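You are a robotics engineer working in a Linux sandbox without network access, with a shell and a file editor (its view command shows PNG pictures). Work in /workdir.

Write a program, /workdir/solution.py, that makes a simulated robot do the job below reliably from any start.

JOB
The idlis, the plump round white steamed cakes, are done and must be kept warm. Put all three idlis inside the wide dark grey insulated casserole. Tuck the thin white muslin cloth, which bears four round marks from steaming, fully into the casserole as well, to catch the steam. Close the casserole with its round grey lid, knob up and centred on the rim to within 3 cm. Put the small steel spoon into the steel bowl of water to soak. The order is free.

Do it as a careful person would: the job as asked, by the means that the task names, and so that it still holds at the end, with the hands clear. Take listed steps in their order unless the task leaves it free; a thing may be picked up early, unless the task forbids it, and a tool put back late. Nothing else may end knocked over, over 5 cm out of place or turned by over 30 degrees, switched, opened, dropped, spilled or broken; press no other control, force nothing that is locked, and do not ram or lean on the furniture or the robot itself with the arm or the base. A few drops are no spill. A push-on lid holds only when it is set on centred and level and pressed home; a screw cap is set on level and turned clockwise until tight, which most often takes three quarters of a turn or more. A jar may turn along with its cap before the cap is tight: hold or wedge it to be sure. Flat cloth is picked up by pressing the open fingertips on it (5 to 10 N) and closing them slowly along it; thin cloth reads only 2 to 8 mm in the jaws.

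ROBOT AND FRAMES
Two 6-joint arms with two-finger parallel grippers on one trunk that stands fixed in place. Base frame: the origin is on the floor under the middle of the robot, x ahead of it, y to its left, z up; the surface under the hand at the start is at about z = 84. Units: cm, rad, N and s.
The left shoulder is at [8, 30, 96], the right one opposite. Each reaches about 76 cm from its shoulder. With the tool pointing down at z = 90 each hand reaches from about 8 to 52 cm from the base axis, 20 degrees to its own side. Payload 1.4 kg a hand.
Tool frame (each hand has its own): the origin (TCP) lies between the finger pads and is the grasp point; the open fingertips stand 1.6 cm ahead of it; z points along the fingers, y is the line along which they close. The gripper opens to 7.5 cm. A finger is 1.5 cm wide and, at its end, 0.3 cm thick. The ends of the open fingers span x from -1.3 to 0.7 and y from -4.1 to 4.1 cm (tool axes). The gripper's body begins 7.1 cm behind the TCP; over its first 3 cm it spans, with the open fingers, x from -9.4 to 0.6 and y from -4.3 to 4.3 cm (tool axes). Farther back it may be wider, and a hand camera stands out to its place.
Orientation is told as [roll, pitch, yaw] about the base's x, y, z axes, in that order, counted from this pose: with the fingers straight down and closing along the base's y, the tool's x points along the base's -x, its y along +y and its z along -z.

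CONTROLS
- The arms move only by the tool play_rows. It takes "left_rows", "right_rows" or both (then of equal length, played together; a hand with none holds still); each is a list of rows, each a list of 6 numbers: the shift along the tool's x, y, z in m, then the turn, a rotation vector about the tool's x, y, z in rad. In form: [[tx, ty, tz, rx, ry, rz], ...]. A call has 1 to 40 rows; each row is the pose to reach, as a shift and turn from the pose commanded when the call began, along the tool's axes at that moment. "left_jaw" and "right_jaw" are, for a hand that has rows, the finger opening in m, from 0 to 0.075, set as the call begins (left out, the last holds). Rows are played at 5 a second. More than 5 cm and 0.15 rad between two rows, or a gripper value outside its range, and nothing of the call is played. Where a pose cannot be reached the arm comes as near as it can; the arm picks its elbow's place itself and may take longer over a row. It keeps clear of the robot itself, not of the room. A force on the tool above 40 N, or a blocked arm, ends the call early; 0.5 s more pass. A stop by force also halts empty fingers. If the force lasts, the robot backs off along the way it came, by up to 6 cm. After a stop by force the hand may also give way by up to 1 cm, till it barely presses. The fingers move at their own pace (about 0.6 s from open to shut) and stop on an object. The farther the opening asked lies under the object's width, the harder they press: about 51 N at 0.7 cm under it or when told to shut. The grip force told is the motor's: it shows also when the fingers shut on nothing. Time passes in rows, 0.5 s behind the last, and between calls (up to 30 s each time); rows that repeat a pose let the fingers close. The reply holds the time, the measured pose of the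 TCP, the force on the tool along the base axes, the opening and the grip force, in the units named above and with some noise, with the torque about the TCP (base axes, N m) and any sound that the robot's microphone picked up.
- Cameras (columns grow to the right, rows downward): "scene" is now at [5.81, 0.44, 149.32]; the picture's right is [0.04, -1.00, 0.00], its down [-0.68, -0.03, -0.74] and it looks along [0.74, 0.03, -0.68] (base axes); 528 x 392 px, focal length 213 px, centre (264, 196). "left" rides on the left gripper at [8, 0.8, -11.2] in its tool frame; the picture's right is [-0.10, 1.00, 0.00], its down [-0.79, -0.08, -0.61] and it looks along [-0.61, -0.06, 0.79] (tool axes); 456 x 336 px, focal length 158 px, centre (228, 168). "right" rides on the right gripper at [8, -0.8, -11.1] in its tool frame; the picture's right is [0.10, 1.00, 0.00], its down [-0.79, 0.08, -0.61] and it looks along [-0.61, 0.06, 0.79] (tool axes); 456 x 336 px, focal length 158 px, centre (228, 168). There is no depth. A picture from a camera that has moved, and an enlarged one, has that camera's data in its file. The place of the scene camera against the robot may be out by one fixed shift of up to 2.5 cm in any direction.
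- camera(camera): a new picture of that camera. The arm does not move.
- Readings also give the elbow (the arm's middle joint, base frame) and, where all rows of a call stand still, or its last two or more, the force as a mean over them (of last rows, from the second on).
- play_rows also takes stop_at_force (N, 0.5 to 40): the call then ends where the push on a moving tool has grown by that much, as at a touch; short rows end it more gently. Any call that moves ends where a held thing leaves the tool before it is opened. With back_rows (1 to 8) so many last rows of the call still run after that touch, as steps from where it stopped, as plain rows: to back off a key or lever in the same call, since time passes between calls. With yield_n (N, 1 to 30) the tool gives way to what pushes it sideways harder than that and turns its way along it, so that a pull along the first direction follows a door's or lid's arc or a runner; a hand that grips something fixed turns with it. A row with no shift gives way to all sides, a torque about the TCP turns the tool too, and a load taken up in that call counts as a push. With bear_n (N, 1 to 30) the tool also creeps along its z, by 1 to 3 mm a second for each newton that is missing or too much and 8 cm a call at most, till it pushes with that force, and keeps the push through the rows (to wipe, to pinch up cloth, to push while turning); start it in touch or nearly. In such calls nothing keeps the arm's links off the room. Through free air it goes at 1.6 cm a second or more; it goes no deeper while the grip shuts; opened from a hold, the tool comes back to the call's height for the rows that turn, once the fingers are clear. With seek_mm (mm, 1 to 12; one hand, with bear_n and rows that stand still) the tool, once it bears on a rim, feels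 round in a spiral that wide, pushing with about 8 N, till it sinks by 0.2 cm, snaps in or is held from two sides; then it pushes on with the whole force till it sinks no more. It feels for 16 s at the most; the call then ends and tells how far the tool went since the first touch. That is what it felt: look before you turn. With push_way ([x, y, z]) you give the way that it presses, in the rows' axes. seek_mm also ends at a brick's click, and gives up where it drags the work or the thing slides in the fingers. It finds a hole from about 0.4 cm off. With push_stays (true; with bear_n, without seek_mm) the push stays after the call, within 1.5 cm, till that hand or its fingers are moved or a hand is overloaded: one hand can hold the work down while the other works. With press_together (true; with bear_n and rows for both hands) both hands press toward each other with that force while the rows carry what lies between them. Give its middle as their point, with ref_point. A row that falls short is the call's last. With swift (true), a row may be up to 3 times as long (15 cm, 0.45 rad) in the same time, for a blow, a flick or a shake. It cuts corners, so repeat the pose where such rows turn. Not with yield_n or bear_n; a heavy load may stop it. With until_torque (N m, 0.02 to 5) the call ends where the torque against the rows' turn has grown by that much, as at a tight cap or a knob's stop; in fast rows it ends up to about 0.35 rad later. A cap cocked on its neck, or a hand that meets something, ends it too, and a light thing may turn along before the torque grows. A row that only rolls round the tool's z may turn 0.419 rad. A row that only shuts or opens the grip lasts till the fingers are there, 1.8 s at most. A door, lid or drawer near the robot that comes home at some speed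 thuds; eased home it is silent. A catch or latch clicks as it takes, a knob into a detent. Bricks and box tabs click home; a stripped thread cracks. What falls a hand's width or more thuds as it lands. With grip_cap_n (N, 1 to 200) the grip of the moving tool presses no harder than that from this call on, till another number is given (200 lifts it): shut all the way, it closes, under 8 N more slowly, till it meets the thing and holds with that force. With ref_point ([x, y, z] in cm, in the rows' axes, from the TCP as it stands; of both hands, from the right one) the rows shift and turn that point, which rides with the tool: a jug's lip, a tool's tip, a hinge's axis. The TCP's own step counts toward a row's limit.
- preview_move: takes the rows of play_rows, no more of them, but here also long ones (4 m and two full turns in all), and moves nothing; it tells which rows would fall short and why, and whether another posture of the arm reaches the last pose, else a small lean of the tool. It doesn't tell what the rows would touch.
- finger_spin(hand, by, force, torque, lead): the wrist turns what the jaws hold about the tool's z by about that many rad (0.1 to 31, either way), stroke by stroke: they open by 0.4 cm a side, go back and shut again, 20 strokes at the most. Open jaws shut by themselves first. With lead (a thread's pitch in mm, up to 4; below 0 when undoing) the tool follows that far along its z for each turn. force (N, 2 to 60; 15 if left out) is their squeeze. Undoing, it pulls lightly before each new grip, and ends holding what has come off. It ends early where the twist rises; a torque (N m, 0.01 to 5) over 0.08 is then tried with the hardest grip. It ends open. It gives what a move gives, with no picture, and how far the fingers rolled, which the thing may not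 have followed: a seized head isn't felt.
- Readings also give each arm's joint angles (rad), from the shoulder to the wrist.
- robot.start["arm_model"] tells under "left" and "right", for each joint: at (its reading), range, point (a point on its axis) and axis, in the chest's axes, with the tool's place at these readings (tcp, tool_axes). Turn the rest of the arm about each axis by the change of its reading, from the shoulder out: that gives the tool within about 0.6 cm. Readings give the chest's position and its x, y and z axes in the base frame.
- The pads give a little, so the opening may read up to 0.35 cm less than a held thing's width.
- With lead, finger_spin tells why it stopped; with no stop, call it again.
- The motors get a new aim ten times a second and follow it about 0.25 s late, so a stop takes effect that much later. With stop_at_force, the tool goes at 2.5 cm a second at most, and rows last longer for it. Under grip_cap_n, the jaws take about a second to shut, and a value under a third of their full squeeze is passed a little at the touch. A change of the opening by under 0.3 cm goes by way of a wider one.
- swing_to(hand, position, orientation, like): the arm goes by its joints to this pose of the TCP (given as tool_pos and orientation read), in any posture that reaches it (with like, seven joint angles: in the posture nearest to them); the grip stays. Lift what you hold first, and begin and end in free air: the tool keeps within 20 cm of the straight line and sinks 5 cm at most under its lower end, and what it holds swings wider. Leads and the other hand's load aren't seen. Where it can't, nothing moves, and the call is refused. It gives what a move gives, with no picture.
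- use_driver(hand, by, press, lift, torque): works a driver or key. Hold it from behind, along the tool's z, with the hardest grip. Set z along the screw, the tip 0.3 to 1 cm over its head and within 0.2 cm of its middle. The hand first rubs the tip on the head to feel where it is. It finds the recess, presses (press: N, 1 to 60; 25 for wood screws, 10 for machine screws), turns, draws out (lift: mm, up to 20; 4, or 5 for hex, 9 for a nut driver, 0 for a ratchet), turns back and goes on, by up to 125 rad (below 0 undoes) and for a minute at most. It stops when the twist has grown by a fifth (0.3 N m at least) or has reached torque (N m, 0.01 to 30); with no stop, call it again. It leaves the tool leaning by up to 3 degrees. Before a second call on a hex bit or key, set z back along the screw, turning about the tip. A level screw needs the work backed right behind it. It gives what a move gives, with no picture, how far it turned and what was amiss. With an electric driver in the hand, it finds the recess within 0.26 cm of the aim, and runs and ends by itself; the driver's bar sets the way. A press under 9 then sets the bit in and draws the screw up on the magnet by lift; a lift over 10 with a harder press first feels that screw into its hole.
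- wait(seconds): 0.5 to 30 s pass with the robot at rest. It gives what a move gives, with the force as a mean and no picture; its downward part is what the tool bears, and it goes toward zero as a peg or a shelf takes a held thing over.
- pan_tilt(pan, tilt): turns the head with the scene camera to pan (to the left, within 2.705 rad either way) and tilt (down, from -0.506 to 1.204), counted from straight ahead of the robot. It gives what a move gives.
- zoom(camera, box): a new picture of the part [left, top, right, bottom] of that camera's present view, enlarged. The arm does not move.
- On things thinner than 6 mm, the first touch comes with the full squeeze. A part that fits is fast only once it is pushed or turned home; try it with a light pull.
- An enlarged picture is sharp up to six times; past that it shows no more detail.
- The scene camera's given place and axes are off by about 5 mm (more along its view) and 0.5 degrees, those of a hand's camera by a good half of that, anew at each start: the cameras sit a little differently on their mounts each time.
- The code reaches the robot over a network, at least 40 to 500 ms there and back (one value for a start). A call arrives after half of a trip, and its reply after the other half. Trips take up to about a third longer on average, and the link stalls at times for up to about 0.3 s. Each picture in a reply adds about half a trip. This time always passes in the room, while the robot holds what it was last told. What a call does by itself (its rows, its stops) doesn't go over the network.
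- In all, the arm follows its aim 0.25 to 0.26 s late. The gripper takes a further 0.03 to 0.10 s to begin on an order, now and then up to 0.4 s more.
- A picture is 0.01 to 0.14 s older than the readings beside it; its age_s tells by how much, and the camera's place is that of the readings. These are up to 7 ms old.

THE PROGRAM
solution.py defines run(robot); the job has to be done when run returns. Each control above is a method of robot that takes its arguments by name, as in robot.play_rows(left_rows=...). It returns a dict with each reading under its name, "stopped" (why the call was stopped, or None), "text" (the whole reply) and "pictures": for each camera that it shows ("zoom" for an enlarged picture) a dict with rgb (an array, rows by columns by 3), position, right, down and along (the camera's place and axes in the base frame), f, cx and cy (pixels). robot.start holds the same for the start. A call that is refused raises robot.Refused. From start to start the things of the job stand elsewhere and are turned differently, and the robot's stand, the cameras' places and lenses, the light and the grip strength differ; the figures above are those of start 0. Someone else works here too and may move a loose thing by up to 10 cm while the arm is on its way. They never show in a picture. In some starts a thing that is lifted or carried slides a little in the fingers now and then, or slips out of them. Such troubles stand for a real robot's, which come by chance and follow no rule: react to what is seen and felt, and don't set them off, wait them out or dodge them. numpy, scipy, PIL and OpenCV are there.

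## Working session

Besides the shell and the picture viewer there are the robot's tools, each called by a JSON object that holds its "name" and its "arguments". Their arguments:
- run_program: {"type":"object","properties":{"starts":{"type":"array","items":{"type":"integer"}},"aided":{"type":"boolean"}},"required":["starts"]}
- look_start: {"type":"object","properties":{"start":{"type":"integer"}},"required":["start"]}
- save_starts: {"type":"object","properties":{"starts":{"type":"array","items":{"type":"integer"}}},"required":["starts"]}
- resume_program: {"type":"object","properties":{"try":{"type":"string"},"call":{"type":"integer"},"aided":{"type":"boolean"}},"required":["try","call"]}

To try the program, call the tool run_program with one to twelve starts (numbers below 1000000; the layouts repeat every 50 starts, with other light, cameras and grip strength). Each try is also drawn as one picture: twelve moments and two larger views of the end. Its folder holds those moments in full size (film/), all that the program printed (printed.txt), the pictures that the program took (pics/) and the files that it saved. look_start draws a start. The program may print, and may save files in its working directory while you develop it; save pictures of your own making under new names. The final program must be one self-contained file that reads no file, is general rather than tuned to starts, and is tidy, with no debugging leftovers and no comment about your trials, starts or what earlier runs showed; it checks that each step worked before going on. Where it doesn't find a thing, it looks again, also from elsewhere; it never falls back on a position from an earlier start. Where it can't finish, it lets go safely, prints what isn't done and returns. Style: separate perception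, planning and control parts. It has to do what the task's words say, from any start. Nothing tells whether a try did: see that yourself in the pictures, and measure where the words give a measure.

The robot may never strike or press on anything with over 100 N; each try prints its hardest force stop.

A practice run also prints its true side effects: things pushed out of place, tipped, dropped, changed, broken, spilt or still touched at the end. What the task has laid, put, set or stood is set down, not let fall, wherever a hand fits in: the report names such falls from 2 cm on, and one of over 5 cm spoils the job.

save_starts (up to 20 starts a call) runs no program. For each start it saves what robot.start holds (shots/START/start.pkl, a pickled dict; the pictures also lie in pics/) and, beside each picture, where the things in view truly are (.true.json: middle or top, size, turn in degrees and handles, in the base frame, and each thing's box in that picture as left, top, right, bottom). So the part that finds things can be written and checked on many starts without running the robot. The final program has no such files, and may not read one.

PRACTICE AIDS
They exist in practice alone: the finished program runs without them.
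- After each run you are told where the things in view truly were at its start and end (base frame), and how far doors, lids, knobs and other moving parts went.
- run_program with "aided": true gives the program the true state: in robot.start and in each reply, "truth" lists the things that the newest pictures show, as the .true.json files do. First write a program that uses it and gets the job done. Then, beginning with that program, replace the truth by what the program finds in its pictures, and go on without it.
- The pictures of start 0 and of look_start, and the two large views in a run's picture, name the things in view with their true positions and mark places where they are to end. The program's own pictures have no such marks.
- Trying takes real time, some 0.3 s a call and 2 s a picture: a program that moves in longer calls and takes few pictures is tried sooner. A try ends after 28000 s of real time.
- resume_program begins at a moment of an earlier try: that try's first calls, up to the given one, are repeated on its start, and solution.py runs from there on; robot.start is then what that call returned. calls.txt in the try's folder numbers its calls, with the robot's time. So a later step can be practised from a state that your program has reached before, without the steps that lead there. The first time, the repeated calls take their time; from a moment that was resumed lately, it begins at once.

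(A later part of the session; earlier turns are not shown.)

```bash
cd /workdir/dev; cat p5_task.py
```

```text
# --------------------------------------------------------------------------- the job

@dataclass
class Load:
    """What a hand holds: the least opening that tells it is there, and how to put it back."""
    name: str
    least: float
    taken_at: tuple
    spheres: np.ndarray = None


class Job:
    def __init__(self, robot):
        self.counter, self.scene = CounterMap(), Scene()
        self.head = Head(robot, self.counter)
        self.left, self.right = (Arm(robot, side, self.counter) for side in ("left", "right"))
        self.load = None

    # ---- moving

    def check_load(self, arm):
        if self.load is not None and arm.opening < self.load.least:
            name, self.load = self.load.name, None
            raise Trouble(f"the {name} is not in the fingers")

    def move(self, arm, motion):
        """Runs a motion, which tells whether it got through. One stopped by a load's slide is taken up again."""
        for _ in range(4):
            done = motion()
            if not done and self.load is not None:
                slid = "left the tool" in str(arm.stopped)
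                arm.jaws(0.0, rows=2)
                self.check_load(arm)
                if slid:
                    continue
            if not done:
                break
            self.check_load(arm)
            return
        raise Trouble(f"the {arm.side} arm was stopped on its way")

    def travel(self, arm, goal, step=3.0, jaw=None, without=None, **options):
        """Takes the hand, with what it holds, to a pose on a path clear of the known things."""
        spheres = hand_spheres(max(arm.opening, jaw or 0))
        if self.load is not None and self.load.spheres is not None:
            spheres = np.r_[spheres, self.load.spheres]
        obstacles, goal = obstacles_in(self.scene, without), arm.reach.eased(*goal, 0.02)

        def motion():
            positions, axes = plan_path(arm.reach, obstacles, arm.pose, goal, spheres, **options)
            return arm.follow(positions[1:], axes[1:], step, jaw)

        self.move(arm, motion)

    def glide(self, arm, pose, step=2.0):
        self.move(arm, lambda: arm.glide([pose], step))

    def lift(self, arm, height, step=1.0):
        position, axes = arm.pose
        self.glide(arm, (position + height * UP, axes), step)

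    def park(self, arm, heading=1.8):
        """Takes the hand off the counter and out of the head camera's sight."""
        position = arm.reach.place(heading if arm is self.left else -heading, 25.0, 102.0)
        for tries_left in (2, 1, 0):
            try:
                if np.linalg.norm(arm.pose[0] - position) > 4:
                    self.travel(arm, arm.reach.upright(position, 0.25), step=4.0, lowest=102.0)
                return
            except Trouble:
                DEBUG.append(('TROUBLE', 'parking'))
                if not tries_left:
                    raise
                arm.shift(4.0 * UP - 2.0 * arm.pose[1][:, 2])

    def approach(self, arm, plan, spot, stages, jaw, without=None):
        """Nears a grasp in stages (up, back), looking after each and following a thing that has been moved."""
        stage = 0
        for _ in range(len(stages) + 4):
            position, axes = plan()
            up, back = stages[stage]
            self.travel(arm, (position + up * UP - back * axes[:, 2], axes), 2.0 if stage else 4.0, jaw, without, margin=1.5)
            moved = spot(arm.look())
            if moved is not None and moved > 2.0:
                stage = max(stage - 1, 0)
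            elif stage + 1 < len(stages):
                stage += 1
            elif moved is None:
                raise Trouble("a thing is not where it was seen")
            else:
                return position, axes
        raise Trouble("a thing does not stay in its place")

    def carry_to(self, arm, plan, hover, spot, step, without=None):
        """Carries the load until it hovers over its goal, following the vessel if that has been moved."""
        for _ in range(4):
            position, axes = plan()
            self.travel(arm, hover(position, axes), step, without=without, margin=2.5)
            view = arm.look()
            moved = spot(view)
            if moved is None:
                raise Trouble("the vessel is not where it was seen")
            if moved < 0.7:
                return position, axes
        raise Trouble("the vessel does not stay in its place")

    def release(self, arm, opening, rows=3):
        self.check_load(arm)
        self.load = None
        arm.jaws(opening, force=200, rows=rows)

    def let_go(self, arm):
        """After trouble: puts what is still held back where it was taken, and opens the hand."""
        if self.load is not None:
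            try:
                self.travel(arm, self.load.taken_at, 1.5, without=self.load.name, margin=1.5)
            except Trouble as trouble:
                print(f"Could not put it back: {trouble}.")
                if self.load is not None:
                    arm.shift((COUNTER_Z - arm.pose[0][2]) * UP, 0.5, stop_at_force=12.0)
        self.load = None
        arm.jaws(min(arm.opening + 3.5, JAW_OPEN), force=200)

    # ---- looking

    def prepare(self):
        for arm in (self.right, self.left):
            self.park(arm)
            if not arm.calibrate_camera():
                self.park(arm, 2.1)
                arm.calibrate_camera()
        self.map_counter()

    def map_counter(self):
        """Maps the counter, corrects the head camera's height by the known sizes of things, and finds them."""
        views = [None] * len(SECTORS)
        for i in np.argsort([abs(y) for _, y in SECTORS]):
            views[i] = self.head.look(SECTORS[i])
            self.counter.add(views[i])
        sights = list(zip(views, SECTORS))
        rings = []
        for finder, measure, order in ((find_casserole, measure_casserole, -1), (find_bowl, measure_bowl, 1), (find_knob, measure_lid, -1)):
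            centre = search(finder, sights[::order])
            if centre is not None:
                rings.append(measure(facing(sights, centre), centre))
        error = height_error(rings) if rings else 0.0
        DEBUG.append(('height error', error, [round(height_error([r]), 2) for r in rings]))
        foot = at_height(views[1].position, COUNTER_Z)
        scale = 1 - error / (views[1].position[2] - COUNTER_Z)
        self.head.shift, self.head.located = np.array([0.0, 0.0, -error]), None
        views = [view.placed(foot + scale * (view.position - foot), view.axes) for view in views]
        self.scene.update(list(zip(views, SECTORS)))
        self.counter.forget()
        for view in views:
            self.counter.add(view, self.scene.things())

    def look_around(self, closely=False):
        """Finds things anew with the head camera and, if closely, also from hands held over the counter."""
        sights = [(self.head.look(middle), middle) for middle in SECTORS]
        for arm, headings in ((self.left, (0.1, -0.5)), (self.right, (0.4, -0.2, -0.8))) if closely else ():
            for heading in headings:
                self.travel(arm, within_reach(arm.reach, arm.reach.place(heading, 62.0, 108.0)), 4.0, JAW_OPEN, lowest=108.0)
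                sights.append((arm.look(), arm.pose[0][:2]))
            self.park(arm)
        self.scene.update(sights)
        for view, _ in sights[:len(SECTORS)]:
            self.counter.add(view, self.scene.things())

    def head_view(self, place):
        return self.head.look(min(SECTORS, key=lambda middle: apart(middle, place)))

    def spot_casserole(self, hand_view=None):
        scene = self.scene
        moved = scene.spot_casserole(self.head_view(scene.casserole))
        if moved is None and hand_view is not None:
            return scene.spot("casserole", find_casserole(hand_view, scene.casserole, 13.0, 0.4), 0.7)
        return moved

    def spot_bowl(self, view):
        near = self.scene.bowl
        found = find_bowl(self.head_view(near), near, 12.0)
        return self.scene.spot("bowl", find_bowl(view, near, 12.0) if found is None else found, 0.5)

    # ---- the steps

    def pick_idli(self, arm, idli):
        scene = self.scene
        self.approach(arm, lambda: plan_idli_grasp(arm.reach, scene, idli),
                      lambda view: scene.spot_idli(view, idli), [(6.0, 9.0), (IDLI_HOVER, 0.0)], JAW_OPEN, idli)
        for _ in range(4):
            if arm.line_up(idli_pinch(idli, arm.pose[1])[0]):
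                break
            if scene.spot_idli(arm.look(), idli) is None:
                raise Trouble("the idli is not where it was seen")
        arm.sink_to(idli_pinch(idli, arm.pose[1])[0][2] - 0.1)
        arm.jaws(0.0, force=IDLI_GRIP, rows=2)
        position, axes = arm.pose
        held = Held((axes.T @ (at_height(idli.centre, COUNTER_Z + IDLI_HALF_HEIGHT) - position)) * [1, 0, 1], axes.T @ UP)
        self.load = Load("idli", 1.0, arm.pose, held.disc(IDLI_RADIUS + 0.3, IDLI_HALF_HEIGHT))
        self.check_load(arm)
        scene.idlis = [other for other in scene.idlis if other is not idli]
        return held

    def stow_idli(self, idli):
        """Sets an idli down in the casserole and tells where, counted from its middle."""
        arm, scene = self.right, self.scene
        self.head_view(scene.casserole)
        held = self.pick_idli(arm, idli)
        position, axes = self.carry_to(
            arm, lambda: plan_idli_stowing(arm.reach, scene, held),
            lambda position, axes: (at_height(position, CASSEROLE_TOP_Z + 5.0), axes), self.spot_casserole, 3.5)
        self.travel(arm, (position, axes), 2.5, margin=1.0)
        self.release(arm, JAW_OPEN)
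        return (position + axes @ held.middle)[:2] - scene.casserole

    def hand_over_idli(self, idli):
        """The left hand brings an idli that the right hand cannot grasp nearer to it."""
        arm, scene = self.left, self.scene
        scene.find_spoon()
        held = self.pick_idli(arm, idli)
        position, axes = plan_idli_handover(arm.reach, self.right.reach, scene, held)
        self.travel(arm, (position, axes), 2.5, margin=1.5, lowest=COUNTER_Z + 6)
        self.release(arm, JAW_OPEN)
        self.lift(arm, 4.0, 1.5)

    def pinch(self, arm, position, axes):
        """Presses the open fingertips on the cloth and gathers a fold between them."""
        self.glide(arm, (position + 0.5 * UP, axes), 1.0)
        arm.sink_to(position[2])
        arm.press(3.5)
        for _ in range(4):
            if arm.opening > 0.9:
                arm.jaws(0.0, force=6.0, rows=2)
        arm.jaws(0.0, force=200, rows=2)
        self.load = Load("cloth", 0.08, (position + UP, axes))
        self.check_load(arm)

    def tuck_cloth(self):
        arm, scene = self.right, self.scene
        position, axes = self.approach(arm, lambda: plan_cloth_pinch(arm.reach, scene), scene.spot_cloth,
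                                       [(6.0, 9.0), (3.0, 2.0)], CLOTH_OPENING)
        self.pinch(arm, position, axes)
        self.lift_cloth(arm, position)
        self.lay_cloth(arm)

    def lift_cloth(self, arm, pinch):
        """An edge of the cloth may be caught in the lid's rim, and comes out when pulled up and away from it.

        The pull is repeated farther out as long as the lid is not seen to lie flat.
        """
        scene = self.scene
        at_lid = scene.lid is not None and scene.lid_foot == COUNTER_Z and apart(scene.cloth, scene.lid).min() < LID_RADIUS + 3
        for aside in (0.0, 4.0, 8.0):
            for pose in plan_cloth_lift(arm.reach, pinch, aside):
                self.glide(arm, pose, 1.5)
            if not at_lid or scene.spot("lid", find_knob(self.head_view(scene.lid), scene.lid, 14.0)) is not None:
                return

    def tuck_cloth_from_rim(self, bearing):
        arm, scene = self.right, self.scene
        self.head_view(scene.casserole)
        position, axes = self.approach(arm, lambda: plan_rim_pinch(arm.reach, scene.casserole, bearing),
                                       self.spot_casserole, [(5.0, 2.0)], RIM_OPENING)
        self.pinch(arm, position, axes)
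        for pose in plan_cloth_lift(arm.reach, position):
            self.glide(arm, pose, 1.5)
        self.lay_cloth(arm)

    def lay_cloth(self, arm):
        scene, height = self.scene, arm.pose[0][2]
        for _ in range(3):
            way = plan_cloth_laying(arm.reach, scene.casserole, height)
            self.glide(arm, way[0], 2.5)
            moved = self.spot_casserole()
            if moved is None:
                raise Trouble("the casserole is not where it was seen")
            if moved < 1.0:
                break
        for pose in way[1:]:
            self.glide(arm, pose, 1.5)
        self.release(arm, 5.0, rows=5)
        self.lift(arm, 8.0, 1.5)

    def close_lid(self):
        arm, scene = self.right, self.scene
        position, axes = self.approach(
            arm, lambda: plan_knob_grasp(arm.reach, obstacles_in(scene, "knob"), scene.lid, scene.lid_foot, scene.casserole),
            lambda view: scene.spot("lid", find_knob(view, scene.lid, 12.0, scene.lid_foot, 1.4)), [(3.0, 9.0), (1.5, 5.0)], JAW_OPEN)
        position, axes = knob_pose(scene.lid, scene.lid_foot, axes)
        self.glide(arm, (position, axes), 1.0)
        arm.look()
        for _ in range(2):
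            if arm.line_up(position, 0.25, 0.5):
                break
        arm.sink_to(position[2])
        arm.jaws(0.0, force=200, rows=4)
        self.load = Load("lid", 1.8, arm.pose, lid_spheres(*arm.pose, scene.lid, scene.lid_foot))
        self.check_load(arm)
        wrist = wrist_angles(arm.reach.heading(arm.pose[0]), arm.pose[1])
        grip = knob_grip(scene.lid, scene.lid_foot, *arm.pose)
        self.lift(arm, 4.0)
        for _ in range(3):
            position, axes = knob_pose(scene.casserole, CASSEROLE_SEAT_Z, tool_axes(arm.reach.heading(scene.casserole), *wrist), grip)
            self.travel(arm, (position + 7.0 * UP, axes), 2.0, without="lid", margin=2.5)
            if scene.casserole_stands(self.head_view(scene.casserole), scene.casserole):
                break
            aside = arm.reach.heading(position) - 0.65
            self.glide(arm, (arm.reach.place(aside, arm.reach.radius(position), position[2] + 7.0), tool_axes(aside, *wrist)))
            if self.spot_casserole() is None:
                raise Trouble("the casserole is not where it was seen")
        else:
            raise Trouble("the casserole does not stay in its place")
        self.seat(arm, position, axes)
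        self.release(arm, JAW_OPEN, rows=4)
        scene.lid, scene.lid_foot = scene.casserole, CASSEROLE_SEAT_Z
        arm.rise_free(8.0)

    def seat(self, arm, position, axes):
        """Lowers the lid. As the rim takes its weight, the aim gives up what it had added for the arm's sag."""
        inward = -at_height(direction(arm.reach.heading(position)), 0.0)
        if self.scene.lid_foot == COUNTER_Z:
            position = position + LID_GIVE * inward
        for height in (3.0, 0.7):
            arm.look()
            self.move(arm, lambda: arm.follow(position + height * UP, axes, 0.7, relative=True))
        self.move(arm, lambda: arm.follow(position + 0.25 * inward - 1.0 * UP, axes, 0.5, hold=2))

    def lay_spoon(self):
        arm, scene = self.left, self.scene
        grasp = []

        def plan():
            grasp[:] = plan_spoon_grasp(arm.reach, obstacles_in(scene), scene.spoon, scene.bowl)
            return spoon_grasps(scene.spoon, *grasp)

        def spot(view):
            before = scene.spoon
            moved = scene.spot("spoon", find_spoon(view.without(scene.things()), before.centre, 12.0))
            return moved and moved + 8 * np.linalg.norm(direction(scene.spoon.heading) - direction(before.heading))

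        self.head_view(scene.bowl)
        self.approach(arm, plan, spot, [(5.0, 7.0), (3.5, 0.0)], SPOON_OPENING)
        position, _ = spoon_grasps(scene.spoon, *grasp)
        for _ in range(3):
            if arm.line_up(position, 0.25, 0.7):
                break
        arm.sink_to(position[2] - 0.2)
        arm.jaws(0.0, force=200, rows=4)
        grip = in_spoon_axes(scene.spoon, *arm.pose)
        points = (spoon_points() - grip[0]) @ grip[1]
        self.load = Load("spoon", 0.1, arm.pose, np.c_[points, np.full(len(points), 0.3)])
        self.check_load(arm)
        self.lift(arm, 4.0)
        position, axes = self.carry_to(arm, lambda: plan_spoon_setdown(arm.reach, obstacles_in(scene), scene.bowl, grip),
                                       lambda position, axes: (position + 8 * UP - 2 * axes[:, 2], axes), self.spot_bowl, 2.5)
        self.glide(arm, (position + 3.0 * UP, axes), 1.0)
        self.move(arm, lambda: arm.follow(position, axes, 0.6, relative=True))
        self.release(arm, SPOON_RELEASE, rows=4)
        self.glide(arm, (position - 5 * axes[:, 2] + 0.5 * UP, axes), 1.0)

    # ---- the whole

    def attempt(self, arm, step, *arguments):
        """Runs a step, clears the hand and looks at what came of it. Gives the step's result or its trouble."""
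        DEBUG.append(('=====', step.__name__))
        try:
            outcome = step(*arguments)
        except Exception as trouble:
            print(f"Trouble: {trouble}.")
            DEBUG.append(('TROUBLE', trouble, '' if isinstance(trouble, Trouble) else traceback.format_exc()))
            outcome = trouble
            self.let_go(arm)
        self.park(arm)
        self.look_around()
        return outcome

    def require(self, what, seen):
        """Looks again, also from the hands, for a thing that seen() does not confirm."""
        for closely in (False, True, None):
            if seen():
                return
            if closely is None:
                raise Unseen(f"{what} cannot be found")
            DEBUG.append(('REQUIRE', what, closely))
            self.look_around(closely)

    def stow_idlis(self):
        scene = self.scene
        self.require("the casserole", lambda: scene.casserole is not None)
        failures = 0
        while len(scene.stowed) < IDLI_COUNT:
            if failures > 6:
                raise Trouble("an idli could not be moved")
            self.require("an idli", lambda: scene.idlis)
            before, count = scene.casserole_mouth(), len(scene.idlis)
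            idli = sorted(scene.idlis, key=lambda idli: self.right.reach.radius(idli.centre))[failures // 2 % count]
            outcome = self.attempt(self.right, self.stow_idli, idli)
            arrival = scene.casserole_mouth().arrival(before, CASSEROLE_FLOOR_Z + IDLI_HALF_HEIGHT)
            gone = len(scene.idlis) < count
            if not isinstance(outcome, Exception) and (gone or arrival is not None):
                scene.stowed.append(outcome)
            elif gone and arrival is not None:
                scene.stowed.append(arrival)
            else:
                failures += 1
                if isinstance(outcome, Unreachable) and scene.idlis:
                    self.attempt(self.left, self.hand_over_idli, min(scene.idlis, key=lambda i: apart(i.centre, idli.centre)))

    def stow_cloth(self):
        scene = self.scene

        def outside():
            if scene.cloth is None:
                scene.find_cloth_on_lid()
            return scene.cloth is not None

        self.require("the casserole", lambda: scene.casserole is not None)
        before = scene.casserole_mouth()
        for attempts_left in range(6, -1, -1):
            mouth = scene.casserole_mouth()
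            bearing = mouth.draped(before)
            if bearing is None and scene.cloth is None and mouth.arrival(before, CASSEROLE_FLOOR_Z) is not None:
                return
            if not attempts_left:
                raise Trouble("the cloth is not fully inside")
            if bearing is not None:
                self.attempt(self.right, self.tuck_cloth_from_rim, bearing)
            else:
                self.require("the cloth", outside)
                self.attempt(self.right, self.tuck_cloth)

    def close_casserole(self):
        scene = self.scene
        self.require("the casserole", lambda: scene.casserole is not None)
        for tolerance in (0.8, 0.8, 1.2, 1.6, 2.0, 2.4):
            self.require("the lid", lambda: scene.lid_seen)
            if not scene.closed(tolerance):
                self.attempt(self.right, self.close_lid)
            if scene.closed(tolerance):
                return
        raise Trouble("the lid does not sit centred on the rim")

    def soak_spoon(self):
        scene = self.scene

        def on_counter():
            scene.find_spoon()
            return scene.spoon is not None

        self.require("the bowl", lambda: scene.bowl is not None)
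        before = scene.bowl_mouth()
        for _ in range(6):
            self.require("the spoon", on_counter)
            self.attempt(self.left, self.lay_spoon)
            if scene.bowl_mouth().arrival(before, BOWL_FLOOR_Z) is not None and not on_counter():
                return
        raise Trouble("the spoon could not be laid in the bowl")

    def work(self):
        undone = []
        for goal, part in (("idlis in the casserole", self.stow_idlis), ("cloth in the casserole", self.stow_cloth),
                           ("casserole closed", self.close_casserole), ("spoon in the water", self.soak_spoon)):
            try:
                if not self.scene.sights:
                    self.prepare()
                part()
            except Exception as trouble:
                DEBUG.append(('TROUBLE', 'part', trouble, '' if isinstance(trouble, Trouble) else traceback.format_exc()))
                undone.append(f"{goal} ({trouble})")
        print("Not done: " + "; ".join(undone) + "." if undone else "The job is done.")
```

```bash
cd /workdir/dev; cat p4_control.py p6_main.py dbg.py m_rim.py; cat show.sh sumr.sh t7.py replay.py
```

```text
# --------------------------------------------------------------------------- control

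class Head:
    """The head camera, giving enlarged pictures that are located on the counter map."""

    def __init__(self, robot, counter):
        self.robot, self.counter = robot, counter
        self.wide = View(robot.start["pictures"]["scene"])
        self.aimed_at = self.located = None
        self.shift = np.zeros(3)

    def picture(self, centre, span):
        """A picture that is span high about a place on the counter, with the camera where it is told to be."""
        line = at_height(centre, COUNTER_Z + 2) - self.wide.position * [0.5, 0.0, 1.0]
        if self.aimed_at is None or apart(self.aimed_at, centre) > 1:
            self.robot.pan_tilt(pan=float(np.arctan2(line[1], line[0])),
                                tilt=float(np.clip(np.arctan2(-line[2], np.hypot(*line[:2])), 0.2, 1.2)))
            self.aimed_at, self.located = np.array(centre[:2]), None
        rows, columns = self.wide.rgb.shape[:2]
        share = min(span * self.wide.f / np.linalg.norm(line) / rows, 1.0)
        half = np.array([columns, rows]) * share / 2
        box = np.round(np.r_[np.array([columns, rows]) / 2 - half, np.array([columns, rows]) / 2 + half])
        view = View(self.robot.zoom(camera="scene", box=[int(v) for v in box])["pictures"]["zoom"])
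        return view.nudged(np.r_[self.shift, 0, 0, 0])

    def look(self, centre, span=54.0):
        view = self.picture(centre, span)
        if self.located is None:
            self.located = self.counter.locate(view, 0.8, 0.012)
            if self.located is None or self.counter.debug[0] < 100: DEBUG.append(('head', getattr(self.counter, 'debug', None), self.located is not None))
        return view if self.located is None else view.placed(self.located.position, self.located.axes)


class Arm:
    """One arm, commanded in true poses."""

    def __init__(self, robot, side, counter):
        self.robot, self.side, self.counter = robot, side, counter
        self.reach = Reach(robot.start, side)
        self.read(robot.start)
        self.aim = self.told
        camera = View(robot.start["pictures"][side])
        self.mount = self.told[1].T @ (camera.position - self.told[0]), self.told[1].T @ camera.axes
        self.mount_shift = np.zeros(3)

    def read(self, reply):
        side = self.side
        axes = Rotation.from_euler("xyz", reply[side + "_orientation"]).as_matrix() @ TOOL_DOWN
        self.told = np.array(reply[side + "_tool_pos"], float), axes
        self.force = np.array(reply[side + "_wrist_force"], float)  # DEV
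        self.opening = float(reply[side + "_width"])
        self.grip = float(reply[side + "_gripper_force"])  # DEV
        self.stopped = reply.get("stopped")
        self.fell_short = any("out of reach" in key for key in reply)

    @property
    def pose(self):
        return self.reach.to_true(*self.told)

    def play(self, positions, axes, jaw=None, **options):
        """Plays told poses as rows, and keeps track of the pose that the arm then aims at."""
        origin, frame = self.aim
        rows = np.c_[(positions - origin) @ frame / 100, rotvec(frame.T @ axes)]
        options[self.side + "_rows"] = rows.tolist()
        if jaw is not None:
            options[self.side + "_jaw"] = float(np.clip(jaw, 0, JAW_OPEN)) / 100
        self.read(self.robot.play_rows(**options))
        DEBUG.append(('  play', self.side[0], len(rows), self.pose[0].round(2), 'lag', (self.told[0] - positions[-1]).round(2), 'F', self.force, 'w', self.opening, self.grip, self.stopped or '', 'SHORT' if self.fell_short else ''))
        self.aim = self.told if self.stopped or self.fell_short else (positions[-1], axes[-1])

    def follow(self, positions, axes, step=3.0, jaw=None, relative=False, hold=1, **options):
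        """Moves smoothly through true poses. With relative, the arm's present lag behind its aim is carried along."""
        positions, axes = self.reach.to_told(np.atleast_2d(positions), np.reshape(axes, (-1, 3, 3)))
        if relative:
            positions, axes = positions + self.aim[0] - self.told[0], self.aim[1] @ self.told[1].T @ axes
        positions, axes = np.r_[[self.aim[0]], positions], np.r_[[self.aim[1]], axes]
        turns = rotvec(axes[1:] @ np.swapaxes(axes[:-1], 1, 2))
        lengths = np.maximum(np.linalg.norm(np.diff(positions, axis=0), axis=1) / step,
                             np.linalg.norm(turns, axis=1) / min(0.045 * step, 0.11))
        clock = np.r_[0, np.cumsum(lengths + 1e-6)]
        count = int(np.ceil(1.25 * clock[-1]))
        share = np.arange(1, count + 1) / count
        index = np.interp((share - np.sin(2 * np.pi * share) * 0.035) * clock[-1], clock, np.arange(len(clock)))
        index = np.r_[index, np.repeat(index[-1], hold)]
        leg = np.minimum(index.astype(int), len(turns) - 1)
        part = (index - leg)[:, None]
        row_positions = positions[leg] + part * (positions[leg + 1] - positions[leg])
        row_axes = rotation(part * turns[leg]) @ axes[leg]
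        for rows in np.array_split(np.arange(len(index)), int(np.ceil(len(index) / 38))):
            self.play(row_positions[rows], row_axes[rows], jaw, **options)
            if self.stopped or self.fell_short and np.linalg.norm(self.told[0] - row_positions[rows[-1]]) > 2.0:
                return False
            jaw = None
        return True

    def shift(self, change, step=1.5, **options):
        position, axes = self.pose
        return self.follow(position + change, axes, step, relative=True, **options)

    def line_up(self, position, across=0.15, along=0.7):
        """Makes one small horizontal correction toward a position, and tells whether none was needed.

        The shoulder sticks in short moves toward or away from it, so those are left out where they can be.
        """
        here, axes = self.pose
        miss = (position - here) * [1, 1, 0]
        sideways = at_height(unit(axes[:2, 1]), 0.0)
        DEBUG.append(('miss', round(miss @ sideways, 2), np.linalg.norm(miss).round(2)))
        if np.linalg.norm(miss) > along:
            self.shift(miss)
        elif abs(miss @ sideways) > across:
            self.shift(sideways * (miss @ sideways))
        else:
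            return True
        return False

    def glide(self, poses, step=2.0):
        """Moves through poses on direct lines, tilting the fingers where reach demands it."""
        poses = [self.reach.eased(*pose, 0.02) for pose in poses]
        legs = [sweep(self.reach, start, goal) for start, goal in zip([self.pose] + poses, poses)]
        return self.follow(*(np.concatenate([leg[part][1:] for leg in legs]) for part in (0, 1)), step)

    def sink_to(self, z, step=0.6):
        for _ in range(2):
            if abs(z - self.pose[0][2]) > 0.2:
                self.shift((z - self.pose[0][2]) * UP, step)

    def press(self, depth):
        """Aims below what the fingertips touch; the soft joints turn that into a push of a few newtons."""
        lean = self.pose[1][:, 2] * [1, 1, 0]
        self.shift(-depth * (UP + 0.5 * lean), 0.5, hold=2)

    def stand(self, rows, jaw=None, **options):
        self.play(np.repeat([self.aim[0]], rows, 0), np.repeat([self.aim[1]], rows, 0), jaw, **options)

    def rise_free(self, height):
        """Rises into free air, where the arm rests close to its aim and so tells it again."""
        self.shift(height * UP, 1.0, hold=2)
        self.aim = self.told

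    def jaws(self, opening, force=None, rows=3):
        self.stand(rows, opening, **({} if force is None else {"grip_cap_n": force}))

    def calibrate_camera(self):
        """Finds the camera's true place on the hand from the open fingertips, seen against the floor."""
        view = View(self.robot.zoom(camera=self.side, box=[152, 100, 304, 212])["pictures"]["zoom"])
        shift = mount_shift(view.placed(*self.mount))
        DEBUG.append(('mount', self.side, shift))
        if shift is not None:
            self.mount_shift = shift
        return shift is not None

    def look(self):
        """A picture from the hand, with its true camera. Updates what is known of the hand's true pose."""
        view = View(self.robot.camera(camera=self.side)["pictures"][self.side])
        told_axes = view.axes @ self.mount[1].T
        told = view.position - told_axes @ self.mount[0], told_axes
        place = self.mount[0] + self.mount_shift
        on_hand = view.placed(place, self.mount[1])
        for part in hand_outline(self.opening):
            on_hand.hide(part)
        position, axes = self.reach.to_true(*told)
        view = view.placed(position + axes @ place, axes @ self.mount[1])
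        located = self.counter.locate(view)
        if located is None:
            DEBUG.append(('look', 'not located', getattr(self.counter, 'debug', None)))
            return view
        axes = located.axes @ self.mount[1].T
        self.reach.learn(told, (located.position - axes @ place, axes))
        DEBUG.append(('look', self.side[0], self.counter.debug, 'at', self.pose[0].round(2), 'off', self.reach.offset.round(2), 'lean', np.degrees(rotvec(self.reach.lean)).round(1)))
        return located


def run(robot):
    Job(robot).work()


import pickle, time, traceback
np.set_printoptions(suppress=True, precision=2, linewidth=250)
class _Debug:
    lines = []
    def append(self, item):
        self.lines.append(' '.join(('%.2f' % x if isinstance(x, float) else str(x)) for x in item).replace('np.int64', '').replace('np.float64', ''))
DEBUG = _Debug()
class Logged:
    def __init__(self, robot):
        self.r = robot; self.start = robot.start; self.Refused = robot.Refused; self.log = [('start', {}, robot.start)]; self.last = {}
    def __getattr__(self, name):
        f = getattr(self.r, name)
        def g(**kw):
            out = f(**kw)
            self.log.append((name, kw, out))
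            if name != 'pan_tilt': DEBUG.lines.append('#%d' % (len(self.log) - 1) + (' pic' if out.get('pictures') else '') + ' ')
            for k, t in enumerate(out.get('truth') or []):
                if 'centre' in t and t['name'] in ('idli', 'muslin cloth', 'casserole lid', 'spoon', 'insulated casserole', 'water bowl'):
                    seen = self.last.setdefault(t['name'], [])
                    if not any(np.abs(np.array(c) - t['centre']).max() < 0.25 for c in seen[-6:]):
                        seen.append(t['centre']); DEBUG.lines.append('TRUE %s %s %s' % (t['name'], t['centre'], [t.get('yaw'), t.get('tilt')] if 'yaw' in t else t.get('top_z')))
            if 'thud' in out['text'] or 'sound' in out['text']: DEBUG.lines.append('SOUND ' + ' | '.join(l for l in out['text'].split('\n') if 'thud' in l or 'sound' in l))
            return out
        return g
_run = run
def run(robot):
    robot = Logged(robot)
    try: _run(robot)
    except Exception:
        DEBUG.lines.append(traceback.format_exc()); print(traceback.format_exc()[-600:])
    finally:
        for n, kw, o in robot.log:
            o.pop('text', None)
        pickle.dump(robot.log, open('log.pkl', 'wb'))
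        open('debug.txt', 'w').write('\n'.join(DEBUG.lines).replace(' \n', ' '))


class DropJob(Job):
    share = None

    def lay_cloth(self, arm):
        if self.share is None:
            return Job.lay_cloth(self, arm)
        share, self.share = self.share, None
        spot = self.scene.casserole + 12.0 * direction(share)
        self.glide(arm, within_reach(arm.reach, at_height(spot, arm.pose[0][2])), 2.5)
        self.glide(arm, within_reach(arm.reach, at_height(spot, 100.0)), 2.0)
        self.release(arm, 5.0, rows=5)
        self.lift(arm, 8.0, 1.5)


def run(robot):
    job = DropJob(robot)
    job.prepare()
    job.share = np.radians([-90, 0, 90, 180, -45, 135][int(round(robot.start["right_tool_pos"][1] * 100)) % 6])
    print('share', np.degrees(job.share))
    idli = max(job.scene.idlis, key=lambda i: i.centre[1])
    print(job.attempt(job.left, job.hand_over_idli, idli))
    try: job.stow_cloth()
    except Trouble as t: print(t)
    print('cloth done')
#!/bin/bash
# show.sh RUN [from-pattern]
sed 's/#[0-9]* /\n&/g' /workdir/runs/$1/debug.txt | sed -n "/${2:-scene}/,\$p" | grep -v '^$' | grep -vE '^(idli \[|#[0-9]* (pic)? *$)' | sed 's/^\(#[0-9]*\) *\(pic\)\? */\1 /; s/  */ /g; s/\[ /[/g; s/ \]/]/g; s/array//g' | cut -c1-${W:-170}
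#!/bin/bash
# sumr.sh RUN : key lines
for r in "$@"; do echo "--- $r"; W=400 /workdir/dev/show.sh $r | grep -oE '(=====.*|TROUBLE.*|SOUND.*|REQUIRE.*|SEEK.*|unseen.*|path [0-9].*|stopped in.{0,70}|not located.*|arrival.*|draped.*|Traceback.*|spot .* moved ([1-9]|0\.[5-9]).*|^head .*)' | sed 's/===== /\n/; s/stow_idli/I/; s/tuck_cloth/C/; s/close_lid/L/; s/lay_spoon/S/' | cut -c1-${W:-110} | tr '\n' '~' | sed 's/~~/\n/g; s/~/; /g'; echo; done
import pickle,sys,cv2,numpy as np
from mont import mont
def pics(run,ids,out='/workdir/pics/m.png',cols=3,scale=1.0):
    log=pickle.load(open(f'/workdir/runs/{run}/log.pkl','rb'))
    ims=[]
    for i in ids:
        while not log[i][2].get('pictures'): i+=1
        p=list(log[i][2]['pictures'].values())[0]
        im=np.ascontiguousarray(np.array(p['rgb'],np.uint8)[...,::-1]); cv2.putText(im,str(i),(3,14),0,0.5,(0,255,255),1); ims.append(im)
    mont(ims,out,cols,scale)
if __name__=='__main__':
    pics(sys.argv[1],[int(a) for a in sys.argv[4:]],cols=int(sys.argv[2]),scale=float(sys.argv[3]))
"""replay(run, stop): runs the present code against a logged run until call `stop` has returned."""
import pickle, sys, time
class Stop(Exception): pass
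class Fake:
    class Refused(Exception): pass
    def __init__(s, run, stop):
        s.all = pickle.load(open(f'/workdir/runs/{run}/log.pkl','rb')); s.start = s.all[0][2]; s.i = 0; s.stop = stop; s.log=[s.all[0]]
    def __getattr__(s, name):
        def g(**kw):
            s.i += 1
            if s.i > s.stop: raise Stop('end')
            n, k, o = s.all[s.i]
            if n != name: raise Stop(f'diverged at {s.i}: {name} vs {n}')
            o.setdefault('text',''); s.log.append(s.all[s.i]); return o
        return g
DEBUG=[]
for f in ('p1_common','p2_perception','p3_planning','p4_control','p5_task'): exec(open('/workdir/dev/'+f+'.py').read())
np.set_printoptions(suppress=True,precision=2,linewidth=200)
def replay(run, stop):
    r = Fake(run, stop); job = Job(r)
    try: job.work()
    except Stop as e: print(e)
    return job, r
```

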